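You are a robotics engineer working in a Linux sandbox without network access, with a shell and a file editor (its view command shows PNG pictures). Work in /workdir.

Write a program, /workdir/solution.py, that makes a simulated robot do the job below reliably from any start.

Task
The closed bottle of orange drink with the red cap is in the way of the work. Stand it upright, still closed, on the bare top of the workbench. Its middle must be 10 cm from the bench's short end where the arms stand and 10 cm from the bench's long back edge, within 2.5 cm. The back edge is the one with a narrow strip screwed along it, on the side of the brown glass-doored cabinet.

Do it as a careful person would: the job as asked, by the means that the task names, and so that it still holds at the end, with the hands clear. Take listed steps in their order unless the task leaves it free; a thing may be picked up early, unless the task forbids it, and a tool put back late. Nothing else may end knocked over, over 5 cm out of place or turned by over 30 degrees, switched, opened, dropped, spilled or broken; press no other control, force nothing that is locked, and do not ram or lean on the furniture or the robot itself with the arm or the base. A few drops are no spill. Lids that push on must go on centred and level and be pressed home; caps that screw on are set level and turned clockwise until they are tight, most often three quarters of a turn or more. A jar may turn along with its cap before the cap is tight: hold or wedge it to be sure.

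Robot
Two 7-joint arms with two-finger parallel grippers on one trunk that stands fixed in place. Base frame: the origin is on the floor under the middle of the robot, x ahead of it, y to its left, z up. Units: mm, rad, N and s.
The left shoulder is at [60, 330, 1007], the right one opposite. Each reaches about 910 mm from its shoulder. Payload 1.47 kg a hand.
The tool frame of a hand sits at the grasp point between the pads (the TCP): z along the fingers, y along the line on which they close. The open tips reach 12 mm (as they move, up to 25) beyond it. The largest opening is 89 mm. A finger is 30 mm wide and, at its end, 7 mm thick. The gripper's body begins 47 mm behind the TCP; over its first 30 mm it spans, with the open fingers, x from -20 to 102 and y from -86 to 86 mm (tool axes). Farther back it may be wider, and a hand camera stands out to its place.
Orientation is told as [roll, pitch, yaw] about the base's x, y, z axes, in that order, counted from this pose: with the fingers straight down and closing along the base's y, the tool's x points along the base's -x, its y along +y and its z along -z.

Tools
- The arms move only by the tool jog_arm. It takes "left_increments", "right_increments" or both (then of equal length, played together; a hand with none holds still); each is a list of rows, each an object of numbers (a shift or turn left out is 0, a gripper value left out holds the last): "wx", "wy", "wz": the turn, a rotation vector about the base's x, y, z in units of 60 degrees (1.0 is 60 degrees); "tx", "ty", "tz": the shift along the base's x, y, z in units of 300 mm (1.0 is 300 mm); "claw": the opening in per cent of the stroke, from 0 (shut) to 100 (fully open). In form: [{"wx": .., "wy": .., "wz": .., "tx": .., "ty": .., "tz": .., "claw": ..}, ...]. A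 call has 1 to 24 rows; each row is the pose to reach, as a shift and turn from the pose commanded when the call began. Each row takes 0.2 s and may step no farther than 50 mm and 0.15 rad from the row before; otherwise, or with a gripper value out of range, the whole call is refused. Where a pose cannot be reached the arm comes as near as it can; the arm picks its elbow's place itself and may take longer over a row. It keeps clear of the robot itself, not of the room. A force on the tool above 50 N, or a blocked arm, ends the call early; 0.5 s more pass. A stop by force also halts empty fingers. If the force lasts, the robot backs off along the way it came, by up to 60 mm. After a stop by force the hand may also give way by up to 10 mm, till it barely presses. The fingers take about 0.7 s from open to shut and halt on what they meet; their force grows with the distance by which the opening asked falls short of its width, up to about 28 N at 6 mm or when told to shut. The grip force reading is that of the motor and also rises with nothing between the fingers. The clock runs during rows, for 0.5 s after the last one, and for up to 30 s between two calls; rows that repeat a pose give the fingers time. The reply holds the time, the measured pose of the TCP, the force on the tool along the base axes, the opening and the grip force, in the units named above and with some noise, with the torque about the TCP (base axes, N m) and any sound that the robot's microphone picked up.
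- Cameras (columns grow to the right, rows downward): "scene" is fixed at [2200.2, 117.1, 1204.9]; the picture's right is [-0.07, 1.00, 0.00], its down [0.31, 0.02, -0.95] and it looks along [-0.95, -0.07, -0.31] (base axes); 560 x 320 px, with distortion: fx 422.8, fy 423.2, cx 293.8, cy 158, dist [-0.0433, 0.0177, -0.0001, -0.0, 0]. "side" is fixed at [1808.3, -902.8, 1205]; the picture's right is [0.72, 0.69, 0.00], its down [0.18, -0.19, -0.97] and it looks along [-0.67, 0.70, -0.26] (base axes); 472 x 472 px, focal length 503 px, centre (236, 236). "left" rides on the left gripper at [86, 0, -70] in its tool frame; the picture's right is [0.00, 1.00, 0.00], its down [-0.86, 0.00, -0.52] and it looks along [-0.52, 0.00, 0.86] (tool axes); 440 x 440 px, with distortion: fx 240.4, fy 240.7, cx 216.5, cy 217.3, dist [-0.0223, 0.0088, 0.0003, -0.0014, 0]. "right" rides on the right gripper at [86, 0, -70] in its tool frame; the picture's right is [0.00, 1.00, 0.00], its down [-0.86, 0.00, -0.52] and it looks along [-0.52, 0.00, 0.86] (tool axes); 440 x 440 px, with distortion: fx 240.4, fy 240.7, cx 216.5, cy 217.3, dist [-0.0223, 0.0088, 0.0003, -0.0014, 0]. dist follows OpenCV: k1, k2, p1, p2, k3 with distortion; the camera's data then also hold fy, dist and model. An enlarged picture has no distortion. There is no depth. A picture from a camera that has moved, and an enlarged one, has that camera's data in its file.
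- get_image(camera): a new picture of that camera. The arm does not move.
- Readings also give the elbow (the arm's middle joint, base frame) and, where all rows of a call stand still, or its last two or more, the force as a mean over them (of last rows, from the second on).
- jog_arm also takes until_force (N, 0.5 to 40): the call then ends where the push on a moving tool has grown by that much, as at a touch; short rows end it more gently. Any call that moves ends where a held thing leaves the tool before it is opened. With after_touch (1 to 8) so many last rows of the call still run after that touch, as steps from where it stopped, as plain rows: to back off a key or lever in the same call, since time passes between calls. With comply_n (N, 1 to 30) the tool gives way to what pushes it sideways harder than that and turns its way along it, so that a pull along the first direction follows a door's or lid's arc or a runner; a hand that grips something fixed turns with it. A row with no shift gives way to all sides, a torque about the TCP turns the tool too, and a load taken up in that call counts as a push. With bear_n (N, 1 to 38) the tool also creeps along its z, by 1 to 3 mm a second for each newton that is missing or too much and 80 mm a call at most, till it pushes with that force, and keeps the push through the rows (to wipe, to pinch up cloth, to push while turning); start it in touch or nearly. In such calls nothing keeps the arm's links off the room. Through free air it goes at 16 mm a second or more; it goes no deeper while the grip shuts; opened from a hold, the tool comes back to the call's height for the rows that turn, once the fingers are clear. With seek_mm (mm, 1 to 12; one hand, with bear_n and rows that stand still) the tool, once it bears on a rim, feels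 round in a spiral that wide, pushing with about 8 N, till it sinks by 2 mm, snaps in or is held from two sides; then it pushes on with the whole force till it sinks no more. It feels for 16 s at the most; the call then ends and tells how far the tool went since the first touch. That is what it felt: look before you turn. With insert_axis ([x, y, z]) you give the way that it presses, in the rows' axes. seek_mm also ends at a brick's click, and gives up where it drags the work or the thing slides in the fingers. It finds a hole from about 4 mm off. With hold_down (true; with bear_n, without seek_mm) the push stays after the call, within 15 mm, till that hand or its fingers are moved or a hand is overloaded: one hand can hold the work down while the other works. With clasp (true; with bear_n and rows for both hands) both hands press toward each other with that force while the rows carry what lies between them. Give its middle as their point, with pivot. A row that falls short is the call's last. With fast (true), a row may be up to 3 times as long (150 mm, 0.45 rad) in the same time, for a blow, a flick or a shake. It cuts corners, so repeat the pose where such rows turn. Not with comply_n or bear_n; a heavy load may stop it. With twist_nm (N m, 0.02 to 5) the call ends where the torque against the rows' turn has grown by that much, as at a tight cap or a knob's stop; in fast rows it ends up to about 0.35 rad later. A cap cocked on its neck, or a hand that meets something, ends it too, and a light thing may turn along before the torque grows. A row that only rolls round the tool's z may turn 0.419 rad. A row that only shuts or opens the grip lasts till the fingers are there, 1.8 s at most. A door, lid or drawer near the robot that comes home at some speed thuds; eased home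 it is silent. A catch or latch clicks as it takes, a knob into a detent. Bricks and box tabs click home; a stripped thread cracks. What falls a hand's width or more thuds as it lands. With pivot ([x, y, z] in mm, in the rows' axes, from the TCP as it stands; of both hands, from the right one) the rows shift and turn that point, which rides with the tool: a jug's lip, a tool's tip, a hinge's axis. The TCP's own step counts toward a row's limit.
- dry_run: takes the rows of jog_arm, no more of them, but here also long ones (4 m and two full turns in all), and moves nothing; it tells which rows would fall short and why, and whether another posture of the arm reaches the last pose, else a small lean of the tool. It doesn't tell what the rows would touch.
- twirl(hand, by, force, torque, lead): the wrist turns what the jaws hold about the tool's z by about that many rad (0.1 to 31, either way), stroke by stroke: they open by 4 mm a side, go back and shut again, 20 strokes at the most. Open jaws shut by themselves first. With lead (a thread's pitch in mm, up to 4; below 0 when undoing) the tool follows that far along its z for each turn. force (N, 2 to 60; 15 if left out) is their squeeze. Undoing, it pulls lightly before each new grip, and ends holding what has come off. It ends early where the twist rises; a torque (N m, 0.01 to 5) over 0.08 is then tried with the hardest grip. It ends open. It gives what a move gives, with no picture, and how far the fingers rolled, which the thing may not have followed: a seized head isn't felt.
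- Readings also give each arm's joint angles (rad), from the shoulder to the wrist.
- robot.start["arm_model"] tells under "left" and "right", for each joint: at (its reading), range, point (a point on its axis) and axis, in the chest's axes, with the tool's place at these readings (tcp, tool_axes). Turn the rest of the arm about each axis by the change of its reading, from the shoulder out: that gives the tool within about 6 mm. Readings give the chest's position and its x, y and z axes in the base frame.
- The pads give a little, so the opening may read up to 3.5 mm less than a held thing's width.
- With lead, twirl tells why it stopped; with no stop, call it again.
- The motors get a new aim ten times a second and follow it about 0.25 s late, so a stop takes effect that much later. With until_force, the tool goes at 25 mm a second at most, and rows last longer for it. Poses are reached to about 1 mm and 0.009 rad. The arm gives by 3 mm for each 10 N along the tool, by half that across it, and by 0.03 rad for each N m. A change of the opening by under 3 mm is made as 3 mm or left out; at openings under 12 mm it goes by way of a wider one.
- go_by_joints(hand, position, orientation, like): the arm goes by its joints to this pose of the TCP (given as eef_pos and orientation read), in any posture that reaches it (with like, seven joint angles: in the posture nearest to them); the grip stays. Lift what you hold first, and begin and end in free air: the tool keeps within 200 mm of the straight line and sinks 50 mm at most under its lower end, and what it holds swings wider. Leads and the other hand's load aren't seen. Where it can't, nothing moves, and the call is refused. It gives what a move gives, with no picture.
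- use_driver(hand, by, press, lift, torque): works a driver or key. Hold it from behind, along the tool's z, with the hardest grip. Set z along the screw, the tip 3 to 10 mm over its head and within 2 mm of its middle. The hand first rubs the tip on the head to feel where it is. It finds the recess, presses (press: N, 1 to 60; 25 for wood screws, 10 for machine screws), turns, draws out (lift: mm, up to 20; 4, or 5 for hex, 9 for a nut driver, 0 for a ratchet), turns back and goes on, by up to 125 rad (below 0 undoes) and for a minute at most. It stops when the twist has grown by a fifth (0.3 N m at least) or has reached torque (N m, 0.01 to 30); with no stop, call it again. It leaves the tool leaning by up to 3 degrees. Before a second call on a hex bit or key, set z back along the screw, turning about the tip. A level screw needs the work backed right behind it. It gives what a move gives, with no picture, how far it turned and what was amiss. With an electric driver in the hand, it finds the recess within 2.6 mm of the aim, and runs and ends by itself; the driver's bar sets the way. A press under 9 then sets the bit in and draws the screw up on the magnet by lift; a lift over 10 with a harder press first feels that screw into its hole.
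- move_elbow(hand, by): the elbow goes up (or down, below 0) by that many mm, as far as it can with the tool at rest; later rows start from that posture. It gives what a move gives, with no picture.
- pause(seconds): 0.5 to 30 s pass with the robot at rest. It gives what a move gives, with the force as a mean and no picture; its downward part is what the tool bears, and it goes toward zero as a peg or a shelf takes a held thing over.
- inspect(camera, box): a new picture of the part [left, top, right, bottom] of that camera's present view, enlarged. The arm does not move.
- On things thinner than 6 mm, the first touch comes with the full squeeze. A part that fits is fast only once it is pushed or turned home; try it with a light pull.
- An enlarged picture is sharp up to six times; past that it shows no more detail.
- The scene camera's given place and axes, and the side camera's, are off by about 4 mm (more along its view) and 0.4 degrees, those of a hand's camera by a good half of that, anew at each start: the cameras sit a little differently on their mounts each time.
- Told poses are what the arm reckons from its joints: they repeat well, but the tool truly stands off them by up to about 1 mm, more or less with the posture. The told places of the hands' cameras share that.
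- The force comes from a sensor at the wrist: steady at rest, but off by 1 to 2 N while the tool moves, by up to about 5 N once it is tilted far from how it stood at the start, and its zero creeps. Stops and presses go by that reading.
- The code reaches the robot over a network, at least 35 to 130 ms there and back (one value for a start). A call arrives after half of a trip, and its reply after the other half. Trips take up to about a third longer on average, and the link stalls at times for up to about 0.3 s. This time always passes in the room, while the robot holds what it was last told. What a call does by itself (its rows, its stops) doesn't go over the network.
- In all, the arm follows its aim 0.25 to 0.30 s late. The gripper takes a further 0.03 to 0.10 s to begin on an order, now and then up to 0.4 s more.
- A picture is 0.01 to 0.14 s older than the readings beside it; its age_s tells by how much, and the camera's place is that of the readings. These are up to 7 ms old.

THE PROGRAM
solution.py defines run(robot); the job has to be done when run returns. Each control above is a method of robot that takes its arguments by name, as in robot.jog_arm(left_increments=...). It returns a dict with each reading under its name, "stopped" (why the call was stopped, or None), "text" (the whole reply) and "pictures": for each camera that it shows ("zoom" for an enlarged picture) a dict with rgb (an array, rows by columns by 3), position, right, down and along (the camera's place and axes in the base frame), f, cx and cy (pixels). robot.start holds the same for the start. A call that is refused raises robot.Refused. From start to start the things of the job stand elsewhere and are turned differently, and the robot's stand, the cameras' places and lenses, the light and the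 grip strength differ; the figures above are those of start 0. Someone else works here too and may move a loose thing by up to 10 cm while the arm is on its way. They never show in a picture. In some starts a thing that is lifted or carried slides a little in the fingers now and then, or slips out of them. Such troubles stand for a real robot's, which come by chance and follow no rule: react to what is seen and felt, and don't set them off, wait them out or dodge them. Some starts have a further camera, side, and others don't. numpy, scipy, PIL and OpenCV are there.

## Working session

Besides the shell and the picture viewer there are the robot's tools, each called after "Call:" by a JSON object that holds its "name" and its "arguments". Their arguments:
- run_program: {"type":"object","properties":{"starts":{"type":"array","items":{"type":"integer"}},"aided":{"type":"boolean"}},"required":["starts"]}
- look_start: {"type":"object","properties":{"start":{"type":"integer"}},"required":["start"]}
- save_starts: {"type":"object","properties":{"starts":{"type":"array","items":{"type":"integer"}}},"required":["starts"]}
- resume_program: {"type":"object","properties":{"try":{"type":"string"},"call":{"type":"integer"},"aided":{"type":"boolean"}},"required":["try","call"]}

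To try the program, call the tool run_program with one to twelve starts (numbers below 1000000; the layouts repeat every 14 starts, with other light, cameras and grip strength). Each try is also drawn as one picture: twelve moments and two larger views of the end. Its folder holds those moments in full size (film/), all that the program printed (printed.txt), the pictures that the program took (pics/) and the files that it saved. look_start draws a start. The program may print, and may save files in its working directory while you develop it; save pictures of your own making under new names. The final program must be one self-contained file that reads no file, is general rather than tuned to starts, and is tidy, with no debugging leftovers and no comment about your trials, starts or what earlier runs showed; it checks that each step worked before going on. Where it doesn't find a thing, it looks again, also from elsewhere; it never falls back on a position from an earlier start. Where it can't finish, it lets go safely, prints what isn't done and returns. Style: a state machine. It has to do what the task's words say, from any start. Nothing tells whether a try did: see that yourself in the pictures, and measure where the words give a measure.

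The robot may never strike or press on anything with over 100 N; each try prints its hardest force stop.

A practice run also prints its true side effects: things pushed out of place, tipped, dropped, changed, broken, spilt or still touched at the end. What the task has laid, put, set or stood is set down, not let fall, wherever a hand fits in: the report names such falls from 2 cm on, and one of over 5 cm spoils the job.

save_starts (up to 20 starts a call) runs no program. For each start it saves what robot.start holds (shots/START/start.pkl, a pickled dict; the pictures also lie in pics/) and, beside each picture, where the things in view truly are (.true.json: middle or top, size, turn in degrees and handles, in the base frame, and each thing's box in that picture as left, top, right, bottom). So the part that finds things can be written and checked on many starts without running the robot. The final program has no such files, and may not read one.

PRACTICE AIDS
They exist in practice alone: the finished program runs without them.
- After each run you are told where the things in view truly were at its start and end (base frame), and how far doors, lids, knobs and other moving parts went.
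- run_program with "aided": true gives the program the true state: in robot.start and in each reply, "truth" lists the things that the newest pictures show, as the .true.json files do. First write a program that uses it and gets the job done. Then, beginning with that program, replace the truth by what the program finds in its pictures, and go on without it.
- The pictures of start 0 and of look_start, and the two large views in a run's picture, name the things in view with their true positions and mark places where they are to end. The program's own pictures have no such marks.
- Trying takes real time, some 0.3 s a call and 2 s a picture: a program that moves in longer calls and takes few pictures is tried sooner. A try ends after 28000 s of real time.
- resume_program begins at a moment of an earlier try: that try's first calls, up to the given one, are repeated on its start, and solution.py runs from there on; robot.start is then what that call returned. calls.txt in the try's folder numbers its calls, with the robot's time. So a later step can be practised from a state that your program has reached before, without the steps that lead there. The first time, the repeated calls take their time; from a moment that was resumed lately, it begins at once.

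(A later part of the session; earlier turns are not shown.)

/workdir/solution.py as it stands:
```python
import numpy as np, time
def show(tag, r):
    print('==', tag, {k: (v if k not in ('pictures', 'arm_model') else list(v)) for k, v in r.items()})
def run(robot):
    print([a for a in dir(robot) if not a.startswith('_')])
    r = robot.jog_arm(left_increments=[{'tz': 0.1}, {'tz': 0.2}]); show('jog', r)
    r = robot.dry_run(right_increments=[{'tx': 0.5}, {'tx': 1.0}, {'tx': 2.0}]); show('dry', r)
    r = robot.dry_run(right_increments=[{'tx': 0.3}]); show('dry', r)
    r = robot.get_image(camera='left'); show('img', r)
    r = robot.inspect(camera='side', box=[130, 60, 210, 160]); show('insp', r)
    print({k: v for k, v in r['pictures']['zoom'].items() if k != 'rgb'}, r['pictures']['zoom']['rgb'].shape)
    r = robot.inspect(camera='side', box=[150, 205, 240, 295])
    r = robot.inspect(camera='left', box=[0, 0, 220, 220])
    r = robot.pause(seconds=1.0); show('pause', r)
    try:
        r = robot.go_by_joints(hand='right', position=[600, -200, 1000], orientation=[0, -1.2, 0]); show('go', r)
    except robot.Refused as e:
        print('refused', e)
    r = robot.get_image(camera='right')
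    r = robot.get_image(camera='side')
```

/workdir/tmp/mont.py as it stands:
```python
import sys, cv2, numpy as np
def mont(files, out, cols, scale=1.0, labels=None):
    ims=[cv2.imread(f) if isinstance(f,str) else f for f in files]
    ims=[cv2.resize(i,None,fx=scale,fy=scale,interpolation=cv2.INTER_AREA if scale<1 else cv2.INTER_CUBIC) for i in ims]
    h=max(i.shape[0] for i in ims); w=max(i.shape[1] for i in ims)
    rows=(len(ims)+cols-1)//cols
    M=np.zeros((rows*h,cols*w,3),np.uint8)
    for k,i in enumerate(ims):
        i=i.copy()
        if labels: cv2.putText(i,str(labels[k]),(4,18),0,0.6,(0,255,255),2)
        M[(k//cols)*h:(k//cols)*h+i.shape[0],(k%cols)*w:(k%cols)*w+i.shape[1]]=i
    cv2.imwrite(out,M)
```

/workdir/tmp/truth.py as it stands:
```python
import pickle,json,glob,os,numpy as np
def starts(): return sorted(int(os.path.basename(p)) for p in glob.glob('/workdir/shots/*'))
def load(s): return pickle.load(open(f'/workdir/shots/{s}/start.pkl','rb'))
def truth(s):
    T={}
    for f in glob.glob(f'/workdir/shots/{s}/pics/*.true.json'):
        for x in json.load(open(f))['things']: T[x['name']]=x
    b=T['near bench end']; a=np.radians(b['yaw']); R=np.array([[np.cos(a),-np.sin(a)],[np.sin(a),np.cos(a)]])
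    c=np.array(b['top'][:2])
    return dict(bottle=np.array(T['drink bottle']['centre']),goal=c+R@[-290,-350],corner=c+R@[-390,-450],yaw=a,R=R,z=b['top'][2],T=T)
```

```bash
cd /workdir; ls runs/006_start0 runs/006_start0/*/; cat runs/006_start0/calls.txt; cut -c1-1500 runs/006_start0/printed.txt | head -12
```

```text
runs/006_start0:
calls.txt
film
film.png
pics
printed.txt
solution.py

runs/006_start0/film/:
00_0s.png
01_0s.png
02_0s.png
03_6s.png
04_6s.png
05_6s.png
06_6s.png
07_6s.png
08_6s.png
09_6s.png
10_6s.png
11_6s.png

runs/006_start0/pics/:
000_left.json
000_left.png
000_right.json
000_right.png
000_scene.json
000_scene.png
000_side.json
000_side.png
004_left.json
004_left.png
005_zoom.json
005_zoom.png
006_zoom.json
006_zoom.png
007_zoom.json
007_zoom.png
011_right.json
011_right.png
012_side.json
012_side.png
1 1.0 s jog_arm
2 1.1 s dry_run
3 1.1 s dry_run
4 1.2 s get_image
5 1.3 s inspect
6 1.3 s inspect
7 1.4 s inspect
8 3.0 s pause
9 6.1 s go_by_joints
10 6.2 s get_image
11 6.2 s get_image
['Refused', 'start']
== jog {'stopped': None, 'text': "clock: 1.0\nleft_eef_pos: [417.7, 199.1, 1124.5]\nleft_orientation: [0.0, 0.0, 0.0]\nleft_force: [0.0, -0.2, -0.1]\nleft_ft_torque: [0.02, 0.0, -0.01]\nleft_opening: 88.8\nleft_finger_force: 0.1\nleft_joint angles: [1.26, -0.436, -0.686, 1.895, -0.272, 1.592, -2.525]\nleft_elbow: [65.2, 423.0, 1290.1]\nright_eef_pos: [405.6, -222.9, 1026.7]\nright_orientation: [0.0, -0.002, 0.002]\nright_force: [0.0, -0.1, -0.1]\nright_ft_torque: [0.0, 0.0, 0.0]\nright_opening: 88.8\nright_finger_force: 0.1\nright_joint angles: [1.126, -0.529, -0.667, 2.246, -0.328, 1.339, -2.536]\nright_elbow: [41.0, -445.0, 1281.0]\nleft joints allow a turn about the tool's z of: [1.396, -5.934]\nchest position: [0.1, 0.1, 1007.0]\nchest axes: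 [[1.0, 0.0, 0.0], [0.0, 1.0, 0.0001], [0.0, -0.0001, 1.0]]", 'clock': 1.0, 'left_eef_pos': [417.7, 199.1, 1124.5], 'left_orientation': [0.0, 0.0, 0.0], 'left_force': [0.0, -0.2, -0.1], 'left_ft_torque': [0.02, 0.0, -0.01], 'left_opening': 88.8, 'left_finger_force': 0.1, 'left_joint angles': [1.26, -0.436, -0.686, 1.895, -0.272, 1.592, -2.525], 'left_elbow': [65.2, 423.0, 1290.1], 'right_eef_pos': [405.6, -222.9, 1026.7], 'right_orientation': [0.0, -0.002, 0.002], 'right_force': [0.0, -0.1, -0.1], 'right_ft_torque': [0.0, 0.0, 0.0], 'right_opening': 88.8, 'right_finger_force': 0.1, 'right_joint angles': [1.126, -0.529, -0.667, 2.246, -0.328, 1.339, -2.536], 'right_elbow': [41.0, -445.0, 1281.0], "left joints allow a turn about the tool
== dry {'stopped': None, 'text': 'right hand would fall short: row 3 (row 3: the arm is stretched; short by 286.0 mm and 0.0 rad; no clear posture reaches the last pose from here)', 'right hand would fall short': 'row 3 (row 3: the arm is stretched; short by 286.0 mm and 0.0 rad; no clear posture reaches the last pose from here)', 'truth': [{'name': 'drink bottle', 'centre': [875.0, -82.0, 832.0], 'size': [58.0, 58.0, 188.0], 'yaw': -66.0, 'tilt': 0, 'foot_top_z': [738.0, 926.0]}, {'name': 'near bench end', 'top': [841.0, 78.0, 720.0], 'size': [740.0, 860.0], 'yaw': -45.0}], 'pictures': []}
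== dry {'stopped': None, 'text': 'every row is in reach', 'every row is in reach': '', 'truth': [{'name': 'drink bottle', 'centre': [875.0, -82.0, 832.0], 'size': [58.0, 58.0, 188.0], 'yaw': -66.0, 'tilt': 0, 'foot_top_z': [738.0, 926.0]}, {'name': 'near bench end', 'top': [841.0, 78.0, 720.0], 'size': [740.0, 860.0], 'yaw': -45.0}], 'pictures': []}
== img {'stopped': None, 'text': 'taken', 'taken': '', 'truth': [{'name': 'drink bottle', 'centre': [875.0, -82.0, 832.0], 'size': [58.0, 58.0, 188.0], 'yaw': -66.0, 'tilt': 0, 'foot_top_z': [738.0, 926.0]}, {'name': 'near bench end', 'top': [841.0, 78.0, 720.0], 'size': [740.0, 860.0], 'yaw': -45.0}], 'pictures': ['left']}
== insp {'stopped': None, 'text': '4.72 times; it has an f, cx and cy of its own', '4.72 times; it has an f, cx and cy of its own': '', 'truth': [{'name': 'drink bottle', 'centre': [875.0, -82.0, 832.0], 'size': [58.0, 58.0, 188.0], 'yaw': -66.0, 'tilt': 0, 'foot_top_z': [738.0, 926.0]}, {'name': 'near bench end', 'top': [841.0, 78.0, 720.0], 'size': [740.0, 860.0], 'yaw': -45.0}], 'pictures': ['zoom']}
{'position': array([1808.3, -902.8, 1205. ]), 'right': array([0.7239, 0.6899, 0.    ]), 'down': array([ 0.1789, -0.1877, -0.9658]), 'along': array([-0.6663,  0.6992, -0.2593]), 'f': 2375.5, 'cx': 547.5, 'cy': 830.7, 'age_s': 0.034} (472, 472, 3)
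== pause {'stopped': None, 'text': 'clock: 3.0\nleft_eef_pos: [417.8, 199.5, 1124.1]\nleft_orientation: [0.002, 0.002, 0.002]\nleft_force: [0.0, -0.3, 0.2]\nleft_mean force: [-0.02, -0.09, 0.06]\nleft_ft_torque: [0.05, 0.01, -0.01]\nleft_opening: 88.8\nleft_finger_force: 0.1\nleft_joint angles: [1.26, -0.435, -0.688, 1.895, -0.271, 1.592, -2.525]\nleft_elbow: [65.2, 423.0, 1290.1]\nright_eef_pos: [405.5, -222.9, 1026.7]\nright_orientation: [0.0, -0.002, 0.002]\nright_force: [-0.1, -0.1, 0.0]\nright_mean force: [-0.01, 0.01, -0.01]\nright_ft_torque: [0.01, -0.01, 0.0]\nright_opening: 88.8\nright_finger_force: 0.0\nright_joint angles: [1.126, -0.531, -0.667, 2.246, -0.328, 1.339, -2.536]\nright_elbow: [41.1, -446.1, 1281.1]\nchest position: [0.1, 0.2, 1007.0]\nchest axes: [[1.0, 0.0, 0.0], [0.0, 1.0, 0.0], [0.0, 0.0, 1.0]]', 'clock': 3.0, 'left_eef_pos': [417.8, 199.5, 1124.1], 'left_orientation': [0.002, 0.002, 0.002], 'left_force': [0.0, -0.3, 0.2], 'left_mean force': [-0.02, -0.09, 0.06], 'left_ft_torque': [0.05, 0.01, -0.01], 'left_opening': 88.8, 'left_finger_force': 0.1, 'left_joint angles': [1.26, -0.435, -0.688, 1.895, -0.271, 1.592, -2.525], 'left_elbow': [65.2, 423.0, 1290.1], 'right_eef_pos': [405.5, -222.9, 1026.7], 'right_orientation': [0.0, -0.002, 0.002], 'right_force': [-0.1, -0.1, 0.0], 'right_mean force': [-0.01, 0.01, -0.01], 'right_ft_torque': [0.01, -0.01, 0.0], 'right_opening': 88.8, 'right_finger_force': 0.0, 'right_joint angles': [1.126, -0.531, -0.667, 
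== go {'stopped': None, 'text': 'clock: 6.1\nleft_eef_pos: [417.7, 199.5, 1124.1]\nleft_orientation: [0.002, 0.002, 0.002]\nleft_force: [-0.1, -0.2, 0.2]\nleft_ft_torque: [0.05, -0.01, -0.01]\nleft_opening: 88.8\nleft_finger_force: 0.1\nleft_joint angles: [1.26, -0.435, -0.688, 1.895, -0.271, 1.592, -2.525]\nleft_elbow: [65.2, 423.0, 1290.1]\nright_eef_pos: [600.2, -199.5, 999.9]\nright_orientation: [-0.01, -1.201, 0.007]\nright_force: [1.6, 1.5, -0.6]\nright_ft_torque: [-0.09, 0.01, -0.22]\nright_opening: 88.8\nright_finger_force: 0.0\nright_joint angles: [0.435, -0.08, -0.169, 2.33, -2.421, 0.393, -0.6]\nright_elbow: [88.9, -325.9, 1302.9]\nchest position: [0.1, 0.2, 1007.0]\nchest axes: [[1.0, 0.0, 0.0], [0.0, 1.0, 0.0], [0.0, 0.0, 1.0]]', 'clock': 6.1, 'left_eef_pos': [417.7, 199.5, 1124.1], 'left_orientation': [0.002, 0.002, 0.002], 'left_force': [-0.1, -0.2, 0.2], 'left_ft_torque': [0.05, -0.01, -0.01], 'left_opening': 88.8, 'left_finger_force': 0.1, 'left_joint angles': [1.26, -0.435, -0.688, 1.895, -0.271, 1.592, -2.525], 'left_elbow': [65.2, 423.0, 1290.1], 'right_eef_pos': [600.2, -199.5, 999.9], 'right_orientation': [-0.01, -1.201, 0.007], 'right_force': [1.6, 1.5, -0.6], 'right_ft_torque': [-0.09, 0.01, -0.22], 'right_opening': 88.8, 'right_finger_force': 0.0, 'right_joint angles': [0.435, -0.08, -0.169, 2.33, -2.421, 0.393, -0.6], 'right_elbow': [88.9, -325.9, 1302.9], 'chest position': [0.1, 0.2, 1007.0], 'chest axes': [[1.0, 0.0, 0.0], [0.0, 1.0, 0.0], [0.0, 0.
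```

View /workdir/runs/006_start0/film.png

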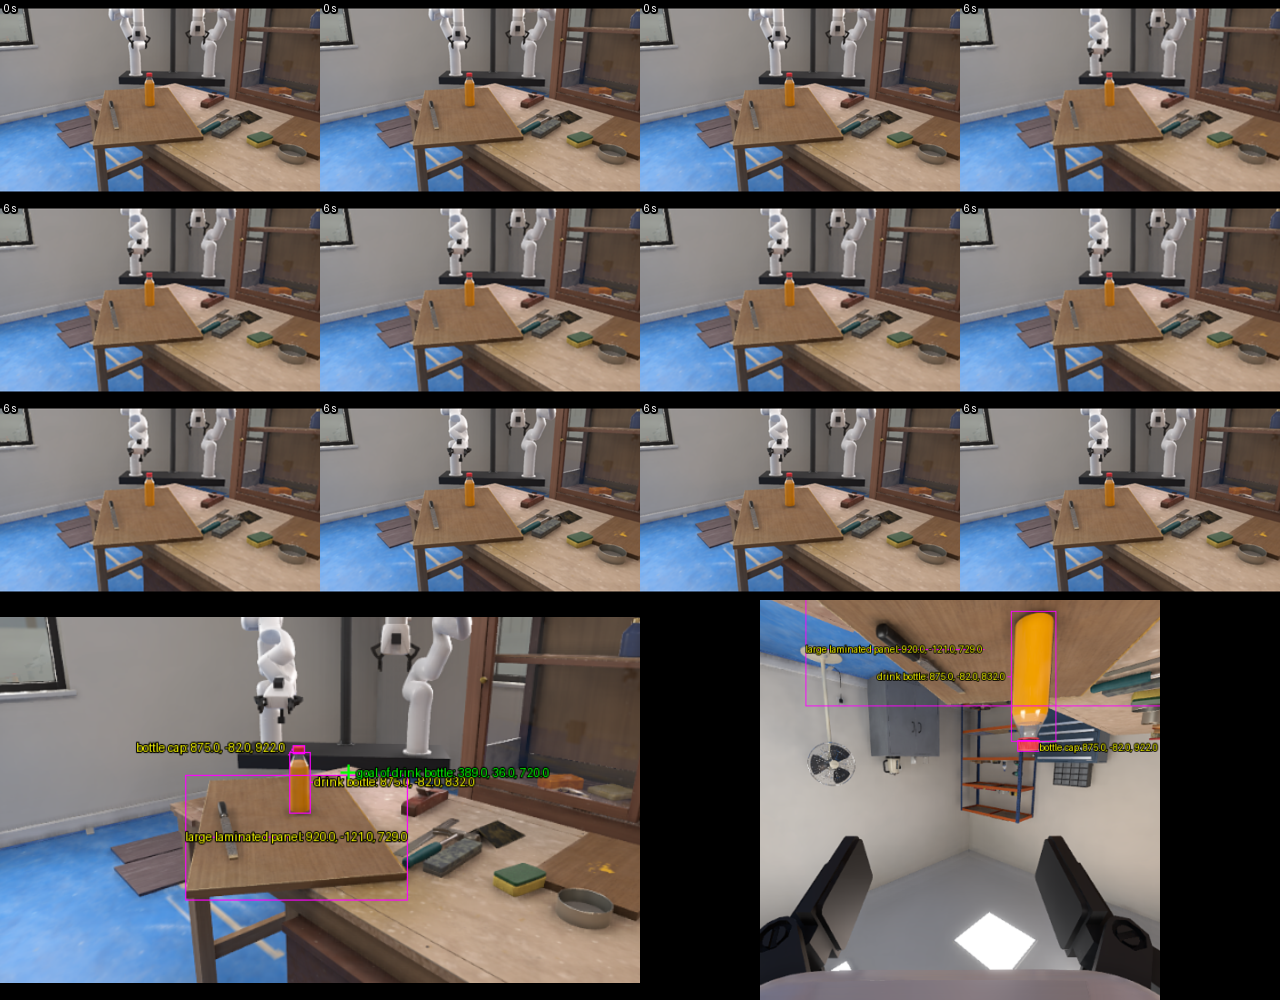

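```bash
cd /workdir; python3 -c "
import sys; sys.path.insert(0,'tmp')
from mont import mont
p='runs/006_start0/pics/'
mont([p+f for f in ('005_zoom.png','006_zoom.png','007_zoom.png','012_side.png')],'tmp/m.png',4,1)
"
```

```text
(no output)
```

View /workdir/tmp/m.png

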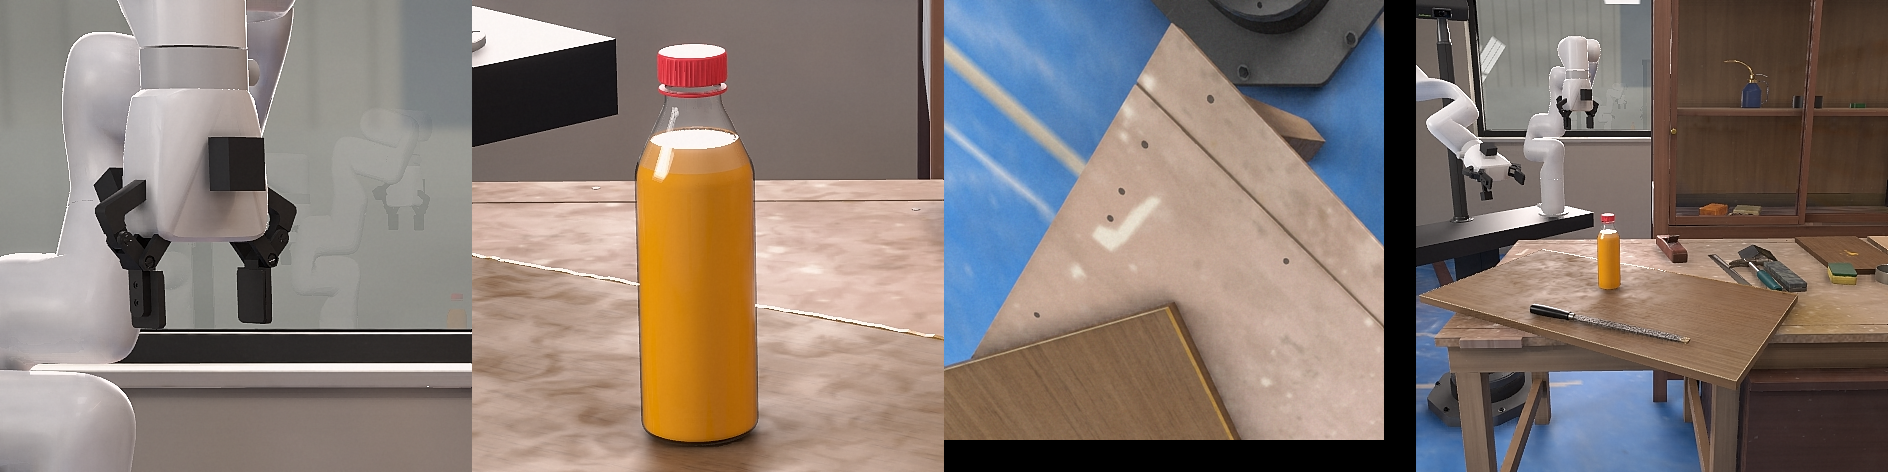

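```bash
cd /workdir; cat > tmp/geo.py <<'E'
import numpy as np, cv2
def project(p, P):
    P=np.asarray(P,float); d=P-p['position']
    z=d@p['along']; zz=np.maximum(z,1e-3)
    x=d@p['right']/zz; y=d@p['down']/zz
    if p.get('dist') is not None:
        k1,k2,p1,p2,k3=p['dist']; r2=np.minimum(x*x+y*y,4)
        s=1+r2*(k1+r2*(k2+r2*k3))
        x,y=x*s+2*p1*x*y+p2*(r2+2*x*x), y*s+p1*(r2+2*y*y)+2*p2*x*y
    u=p['cx']+p['f']*x; v=p['cy']+p.get('fy',p['f'])*y
    return np.stack([np.where(z>1,u,-1e4),np.where(z>1,v,-1e4)],-1)
def ray(p,uv):
    K=np.array([[p['f'],0,p['cx']],[0,p.get('fy',p['f']),p['cy']],[0,0,1]])
    n=cv2.undistortPoints(np.asarray(uv,float).reshape(-1,1,2),K,np.asarray(p.get('dist',np.zeros(5)),float)).reshape(-1,2)
    d=n[:,:1]*p['right']+n[:,1:]*p['down']+p['along']
    return d/np.linalg.norm(d,axis=1,keepdims=True)
E
python3 - <<'E'
import sys; sys.path.insert(0,'/workdir/tmp')
from truth import *; from geo import *; from mont import mont
ims=[]
for s in (0,6,11):
    d=load(s);t=truth(s)
    a,b=np.meshgrid(np.arange(-500,1000,3.),np.arange(1100,-400,-3.))
    P=np.stack([a,b],-1)@t['R'].T+t['corner']; P=np.dstack([P,np.full(a.shape,720.)])
    for c in ('scene','side','left','right'):
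        p=d['pictures'][c]; uv=project(p,P).astype(np.float32)
        im=cv2.remap(p['rgb'][...,::-1].copy(),uv[...,0],uv[...,1],cv2.INTER_LINEAR)
        for q in ((0,0),(780,0),(100,100)): cv2.circle(im,(int((q[0]+500)/3),int((1100-q[1])/3)),4,(0,255,0),1)
        ims.append(im)
mont(ims,'/workdir/tmp/m.png',4)
E
```

```text
(no output)
```

View /workdir/tmp/m.png

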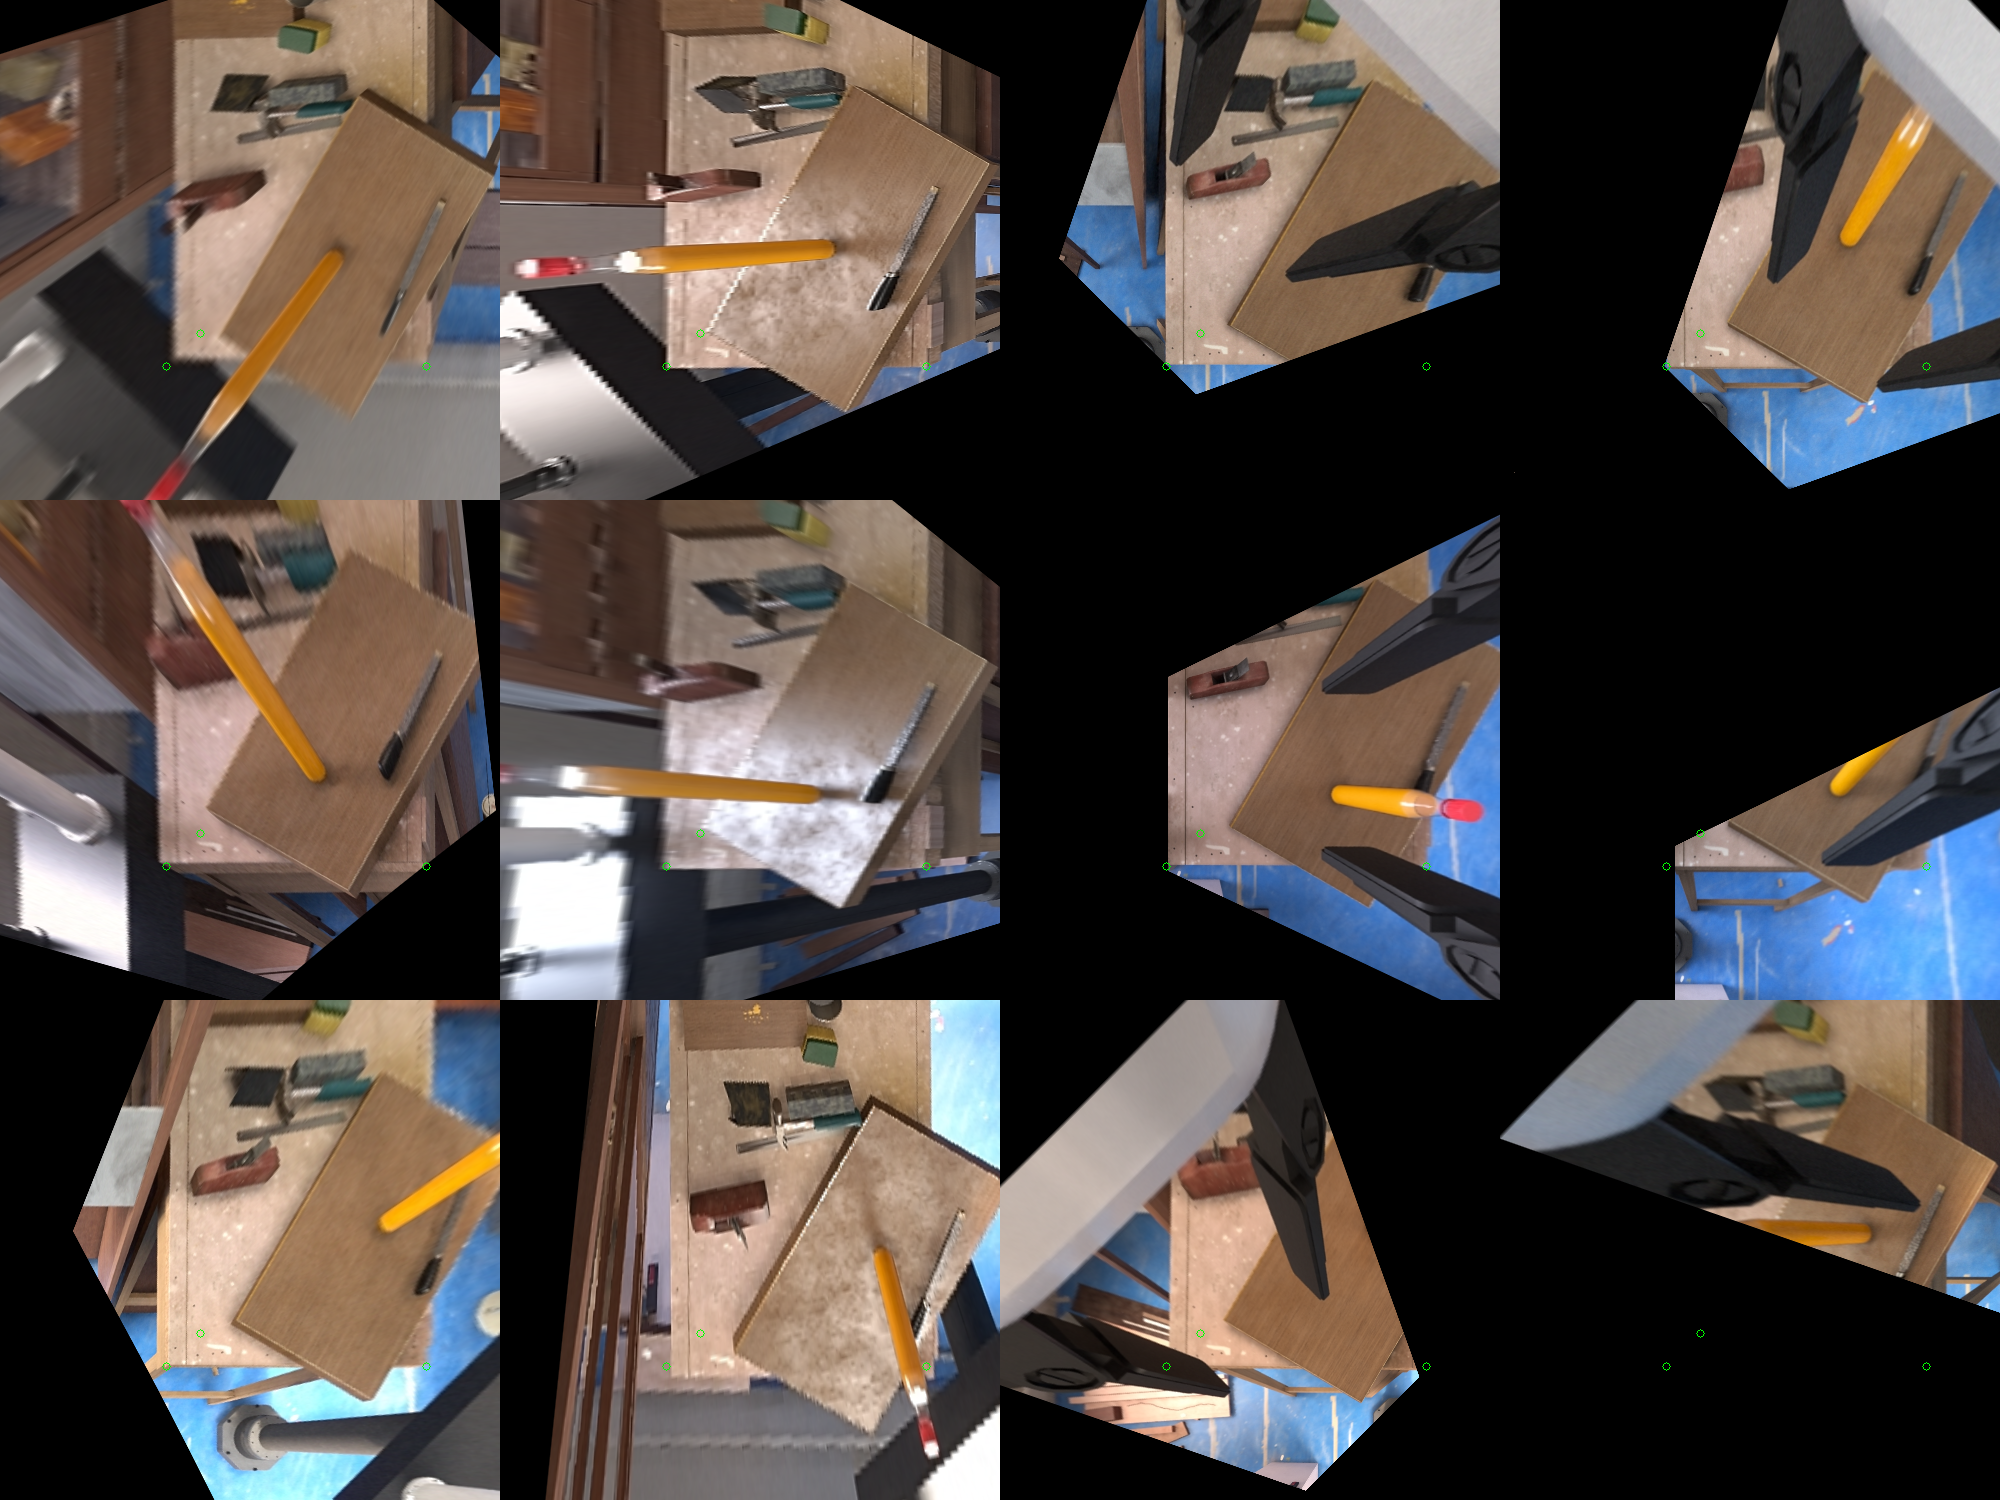

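```bash
cd /workdir; cat > tmp/kin.py <<'E'
import numpy as np
from scipy.spatial.transform import Rotation as Rot
def rot(axis,a):
    x,y,z=axis; K=np.array([[0,-z,y],[z,0,-x],[-y,x,0]]); return np.eye(3)+np.sin(a)*K+(1-np.cos(a))*K@K
class Model:
    def __init__(s,start,hand):
        m=start['arm_model'][hand]; C=np.array(start['chest axes']).T; o=np.array(start['chest position'])
        s.at=np.array(m['at']); s.lo,s.hi=np.array(m['range']).T
        s.pt=np.array(m['point'])@C.T+o; s.ax=np.array(m['axis'])@C.T; s.ax/=np.linalg.norm(s.ax,axis=1,keepdims=True)
        s.tcp=C@np.array(m['tcp'])+o; s.R0=Rot.from_matrix(C@np.array(m['tool_axes']).T).as_matrix()
    def fk(s,q):
        R=np.eye(3); t=np.zeros(3); P=np.empty((7,3)); A=np.empty((7,3))
        for i in range(7):
            P[i]=R@s.pt[i]+t; A[i]=R@s.ax[i]
            R=R@rot(s.ax[i],q[i]-s.at[i]); t=P[i]-R@s.pt[i]
        return R@s.tcp+t,R@s.R0,P,A
    def ik(s,p,R,q,n=60):
        q=q.copy()
        for _ in range(n):
            p0,R0,P,A=s.fk(q)
            e=np.r_[(p-p0)/300,Rot.from_matrix(R@R0.T).as_rotvec()]
            if np.abs(e).max()<2e-3: return q
            J=np.vstack([np.cross(A,p0-P).T/300,A.T])
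            dq=J.T@np.linalg.solve(J@J.T+1e-3*np.eye(6),e)
            q=np.clip(q+dq*min(1,0.4/np.abs(dq).max()),s.lo+.05,s.hi-.05)
        return None
def side(phi,th=np.radians(15)):
    z=np.array([np.cos(th)*np.cos(phi),np.cos(th)*np.sin(phi),-np.sin(th)]); x=np.array([np.sin(th)*np.cos(phi),np.sin(th)*np.sin(phi),np.cos(th)])
    return np.c_[x,np.cross(z,x),z]
E
python3 - <<'E'
import sys; sys.path.insert(0,'/workdir/tmp')
from truth import *; from kin import *
np.set_printoptions(precision=2,suppress=True,linewidth=200)
d=load(0)
for h in ('left','right'):
    M=Model(d,h)
    p,R,P,A=M.fk(np.zeros(7)); print(h,p,'\n',R,'\n',np.c_[P,A])
M=Model(d,'right'); print(M.fk(np.array([0.435, -0.08, -0.169, 2.33, -2.421, 0.393, -0.6]))[:2])
print(Rot.from_euler('xyz',[-0.01, -1.201, 0.007]).as_matrix()@np.diag([-1,1,-1]))
rng=np.random.default_rng(0)
for s,h,what in ((0,'right','b'),(0,'right','g'),(6,'left','g'),(11,'left','b'),(11,'left','g')):
    d=load(s);t=truth(s);M=Model(d,h)
    p=np.r_[t['bottle'][:2],848] if what=='b' else np.r_[t['goal'],830]
    sh=M.pt[0]; rad=np.arctan2(*(p-sh)[1::-1])
    print('---',s,h,what,p,'radial',np.degrees(rad))
    for dphi in range(-120,121,30):
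        sols=[]
        for k in range(12):
            q=M.ik(p,side(rad+np.radians(dphi)),np.array([0,0,0,1.8,0,1,0])+rng.uniform(-1,1,7)*[1.5,.7,1.2,.5,3,1,2])
            if q is not None:
                P=M.fk(q)[2]
                if P[3,2]>1000: sols.append((np.min(np.minimum(q-M.lo,M.hi-q)),q,P))
        sols.sort(key=lambda x:-x[0])
        print(dphi,len(sols),*( [sols[0][1],'elbow',sols[0][2][3].round(),'wrist',sols[0][2][4].round()] if sols else []))
E
```

```text
left [ -40.99  330.18 1889.3 ] 
 [[-1.  0. -0.]
 [-0. -1.  0.]
 [-0.  0.  1.]] 
 [[  59.97  330.22 1007.      0.      0.     -1.  ]
 [  59.97  330.22 1007.     -0.      1.      0.  ]
 [  59.96  330.18 1300.01    0.     -0.     -1.  ]
 [ 112.48  330.23 1300.03   -0.      1.     -0.  ]
 [  35.02  330.27 1642.5     0.     -0.     -1.  ]
 [  35.02  330.27 1642.5    -0.      1.     -0.  ]
 [ -41.02  330.22 1739.5     0.     -0.     -1.  ]]
right [ -40.87 -329.79 1889.18] 
 [[-1.  0.  0.]
 [-0. -1. -0.]
 [ 0. -0.  1.]] 
 [[  60.23 -329.78 1007.      0.      0.      1.  ]
 [  60.23 -329.78 1007.     -0.      1.      0.  ]
 [  60.17 -329.75 1299.99    0.     -0.      1.  ]
 [ 112.76 -329.69 1299.97   -0.      1.      0.  ]
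 [  35.27 -329.76 1642.41    0.     -0.      1.  ]
 [  35.27 -329.76 1642.41   -0.      1.      0.  ]
 [ -40.81 -329.77 1739.38    0.     -0.      1.  ]]
(array([ 600.25, -198.57, 1000.15]), array([[-0.36,  0.  ,  0.93],
       [-0.  ,  1.  , -0.  ],
       [-0.93, -0.  , -0.36]]))
[[-0.36  0.    0.93]
 [-0.    1.   -0.  ]
 [-0.93 -0.   -0.36]]
--- 0 right b [875. -82. 848.] radial 16.91484167267728
-120 0
-90 0
-60 0
-30 7 [ 0.45  1.21 -0.13  0.91 -1.8   0.58  2.17] elbow [ 327. -209. 1063.] wrist [639. -92. 953.]
0 6 [ 0.33  1.33 -0.1   1.03 -0.03 -0.53  0.12] elbow [ 343. -238. 1026.] wrist [ 631. -166.  839.]
30 6 [ 0.2   1.2   0.01  0.91  1.89  0.63 -2.15] elbow [ 347. -272. 1063.] wrist [ 673. -205.  952.]
60 0
90 0
120 0
--- 0 right g [388.45  35.57 830.  ] radial 48.06437981140171
-120 6 [-1.48 -1.26  2.33  1.18 -0.19  1.82  2.2 ] elbow [  73.  -38. 1063.] wrist [260. 232. 937.]
-90 7 [ 1.58  0.77 -0.34  1.78 -0.88  1.46  2.5 ] elbow [  76.  -89. 1182.] wrist [192. 150. 953.]
-60 7 [ 1.86  1.1  -0.55  1.82  2.08 -0.95 -0.48] elbow [   6.  -52. 1099.] wrist [145. 123. 829.]
-30 8 [ 1.89  0.94 -0.56  2.5   1.   -1.    0.42] elbow [   3.  -72. 1144.] wrist [154. -73. 827.]
0 3 [-1.51 -1.09  2.36  2.61  0.11 -1.54  0.74] elbow [  80.  -51. 1110.] wrist [ 258. -187.  839.]
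30 5 [ 1.41  0.44 -0.85  2.59  2.33  1.36 -2.73] elbow [ 125. -182. 1257.] wrist [ 313. -174.  961.]
60 6 [-0.26  0.61  0.68  2.25  1.31  0.99 -2.66] elbow [ 262. -349. 1225.] wrist [ 423. -185.  959.]
90 3 [-0.47  1.18  1.06  1.84  0.25  1.15 -2.08] elbow [ 331. -416. 1095.] wrist [ 514. -167.  930.]
120 5 [ 0.13  1.17  0.61  1.17  0.35  1.86 -2.31] elbow [ 341. -264. 1081.] wrist [597. -66. 943.]
--- 6 left g [300. 350. 830.] radial 4.736003581262391
-120 8 [ 1.29 -1.2  -1.94  2.28 -0.21  1.53 -2.1 ] elbow [  30.  613. 1096.] wrist [338. 585. 931.]
-90 6 [-2.06  0.72  1.11  2.59  0.3   1.2  -2.47] elbow [   2.  537. 1213.] wrist [234. 568. 951.]
-60 8 [ 0.2  -1.43 -2.09  2.92 -0.63  0.93 -1.69] elbow [-219.  433. 1023.] wrist [104. 501. 903.]
-30 3 [-1.28  0.96 -0.19  3.01 -1.66 -1.31 -0.86] elbow [ 128.  591. 1133.] wrist [ 48. 405. 846.]
0 0
30 4 [-0.64 -1.27  2.41  2.79  3.   -0.36 -0.62] elbow [-153.  128. 1056.] wrist [116. 169. 834.]
60 6 [ 1.    0.8   0.05  2.6   2.09 -1.2   0.25] elbow [ 191.  121. 1174.] wrist [173. 126. 823.]
90 3 [-1.05 -1.05  1.94  2.6   0.04  1.15  2.15] elbow [ -28.   77. 1137.] wrist [255. 118. 934.]
120 5 [-1.41 -1.32  1.9   2.27  0.3   1.56  2.  ] elbow [  63.   38. 1064.] wrist [374. 121. 924.]
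--- 11 left b [ 699. -154.  848.] radial -37.13934291742017
-120 0
-90 0
-60 0
-30 6 [ 0.79  1.02 -0.4   1.32  2.25  0.88 -2.25] elbow [ 268.  149. 1119.] wrist [556.  31. 958.]
0 5 [ 0.45  1.18  0.37  1.4   0.06 -0.72 -0.39] elbow [ 313.  188. 1073.] wrist [477. -22. 844.]
30 6 [ 0.49  1.02  0.42  1.32 -2.26  0.89  2.24] elbow [ 292.  181. 1119.] wrist [482. -67. 957.]
60 0
90 0
120 0
--- 11 left g [848.57 424.55 830.  ] radial 6.835581844802673
-120 0
-90 0
-60 2 [-0.38  1.41  0.01  0.61  1.43  1.22 -1.96] elbow [ 336.  441. 1002.] wrist [654. 567. 922.]
-30 3 [-0.14  1.   -0.14  1.33  2.16  0.79 -2.37] elbow [ 330.  376. 1123.] wrist [621. 464. 947.]
0 4 [-0.01  1.19 -0.2   1.41 -0.02 -0.76  0.2 ] elbow [ 351.  343. 1069.] wrist [591. 409. 822.]
30 3 [ 0.12  1.01 -0.19  1.3  -2.    0.64  2.47] elbow [ 334.  307. 1120.] wrist [642. 329. 951.]
60 6 [ 0.16  1.41 -0.06  0.62 -1.39  1.21  1.97] elbow [ 354.  286. 1003.] wrist [693. 240. 922.]
90 0
120 0
```

```bash
cd /workdir; cat tmp/kin.py > solution.py; cat >> solution.py <<'E'
np.set_printoptions(precision=2,suppress=True,linewidth=200)
DOWN=np.diag([-1.,1,-1])
def run(robot):
    S=dict(robot.start)
    T={t['name']:t for t in S['truth']}
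    b=T['near bench end']; a=np.radians(b['yaw']); Rb=np.array([[np.cos(a),-np.sin(a)],[np.sin(a),np.cos(a)]])
    goal=np.array(b['top'][:2])+Rb@[-290,-350]
    def upd(r,tag=''):
        S.update(r); h='right'
        print(tag,r['clock'],r['stopped'],np.array(r[h+'_eef_pos']),np.array(r[h+'_joint angles']),'F',r[h+'_force'],r.get(h+'_mean force'),r[h+'_ft_torque'],r[h+'_opening'],r[h+'_finger_force'],[(t['centre'],t['tilt']) for t in r['truth'] if t['name']=='drink bottle'],list(r['pictures']),[k for k in r if not k.startswith(('left','right','chest')) and k not in ('text','clock','stopped','truth','pictures')])
    def pose(h): return np.array(S[h+'_eef_pos']),Rot.from_euler('xyz',S[h+'_orientation']).as_matrix()@DOWN
    def move(h,p,R,step=30,claw=None,tag='',**kw):
        p0,R0=pose(h); w=Rot.from_matrix(R@R0.T).as_rotvec(); n=int(min(24,max(1,np.ceil(np.linalg.norm(p-p0)/step),np.ceil(np.linalg.norm(w)/0.1))))
        rows=[dict(zip(('tx','ty','tz','wx','wy','wz'),map(float,np.r_[(p-p0)/300,w/(np.pi/3)]*k/n))) for k in range(1,n+1)]
        if claw is not None:
            for r in rows: r['claw']=claw
        q=np.array(S[h+'_joint angles']); M=Model(robot.start,h)
        for k in range(1,n+1):
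            if q is not None: q=M.ik(p0+(p-p0)*k/n,Rot.from_rotvec(w*k/n).as_matrix()@R0,q)
        upd(robot.jog_arm(**{h+'_increments':rows},**kw),tag); print('      predicted',q)
    move('left',np.array([330,300,1150.]),DOWN,tag='park')
    h='right'; M=Model(robot.start,h)
    B=np.array(T['drink bottle']['centre'][:2]); sh=M.pt[0][:2]
    phi=np.arctan2(*(B-sh)[::-1])+np.radians(25); R=side(phi); d=np.array([np.cos(phi),np.sin(phi),0])
    G=np.r_[B,848]-4*d
    pre=G-130*d+[0,0,110]
    q=M.ik(pre,R,np.array([0.3,0.6,0,1.5,2,0.7,-2.2])); print('like',q)
    upd(robot.go_by_joints(hand=h,position=pre.tolist(),orientation=Rot.from_matrix(R@DOWN).as_euler('xyz').tolist(),like=q.tolist()),'go')
    robot.get_image(camera=h)
    move(h,G-110*d+[0,0,30],R,tag='pre'); robot.get_image(camera=h)
    move(h,G-55*d+[0,0,15],R,tag='near'); robot.get_image(camera=h)
    move(h,G,R,step=15,tag='in'); r=robot.get_image(camera=h)
    upd(robot.pause(seconds=0.5),'zero')
    upd(robot.jog_arm(right_increments=[{'claw':0}]),'shut'); robot.get_image(camera=h); robot.get_image(camera='side')
    move(h,G+[0,0,25],R,step=10,tag='lift')
    upd(robot.pause(seconds=0.5),'weigh');robot.get_image(camera=h)
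    phi2=np.arctan2(*(goal-sh)[::-1])+np.radians(60); d2=np.array([np.cos(phi2),np.sin(phi2),0])
    E=np.r_[goal,873]-4*d2
    for k in range(1,5):
        move(h,G+[0,0,25]+(E-G-[0,0,25])*k/4,side(phi+(phi2-phi)*k/4),step=20,tag='carry'); robot.get_image(camera=h)
    upd(robot.pause(seconds=0.5),'weigh')
    move(h,E-[0,0,55],side(phi2),step=5,tag='down',until_force=3.0)
    upd(robot.pause(seconds=0.5),'weigh');robot.get_image(camera=h); robot.get_image(camera='side')
    upd(robot.jog_arm(right_increments=[{'claw':100}]),'open')
    p,R=pose(h)
    move(h,p-80*d2+[0,0,20],R,tag='back');robot.get_image(camera=h)
    move(h,p-130*d2+[0,0,110],R,tag='back');robot.get_image(camera=h)
E
```

```text
(no output)
```

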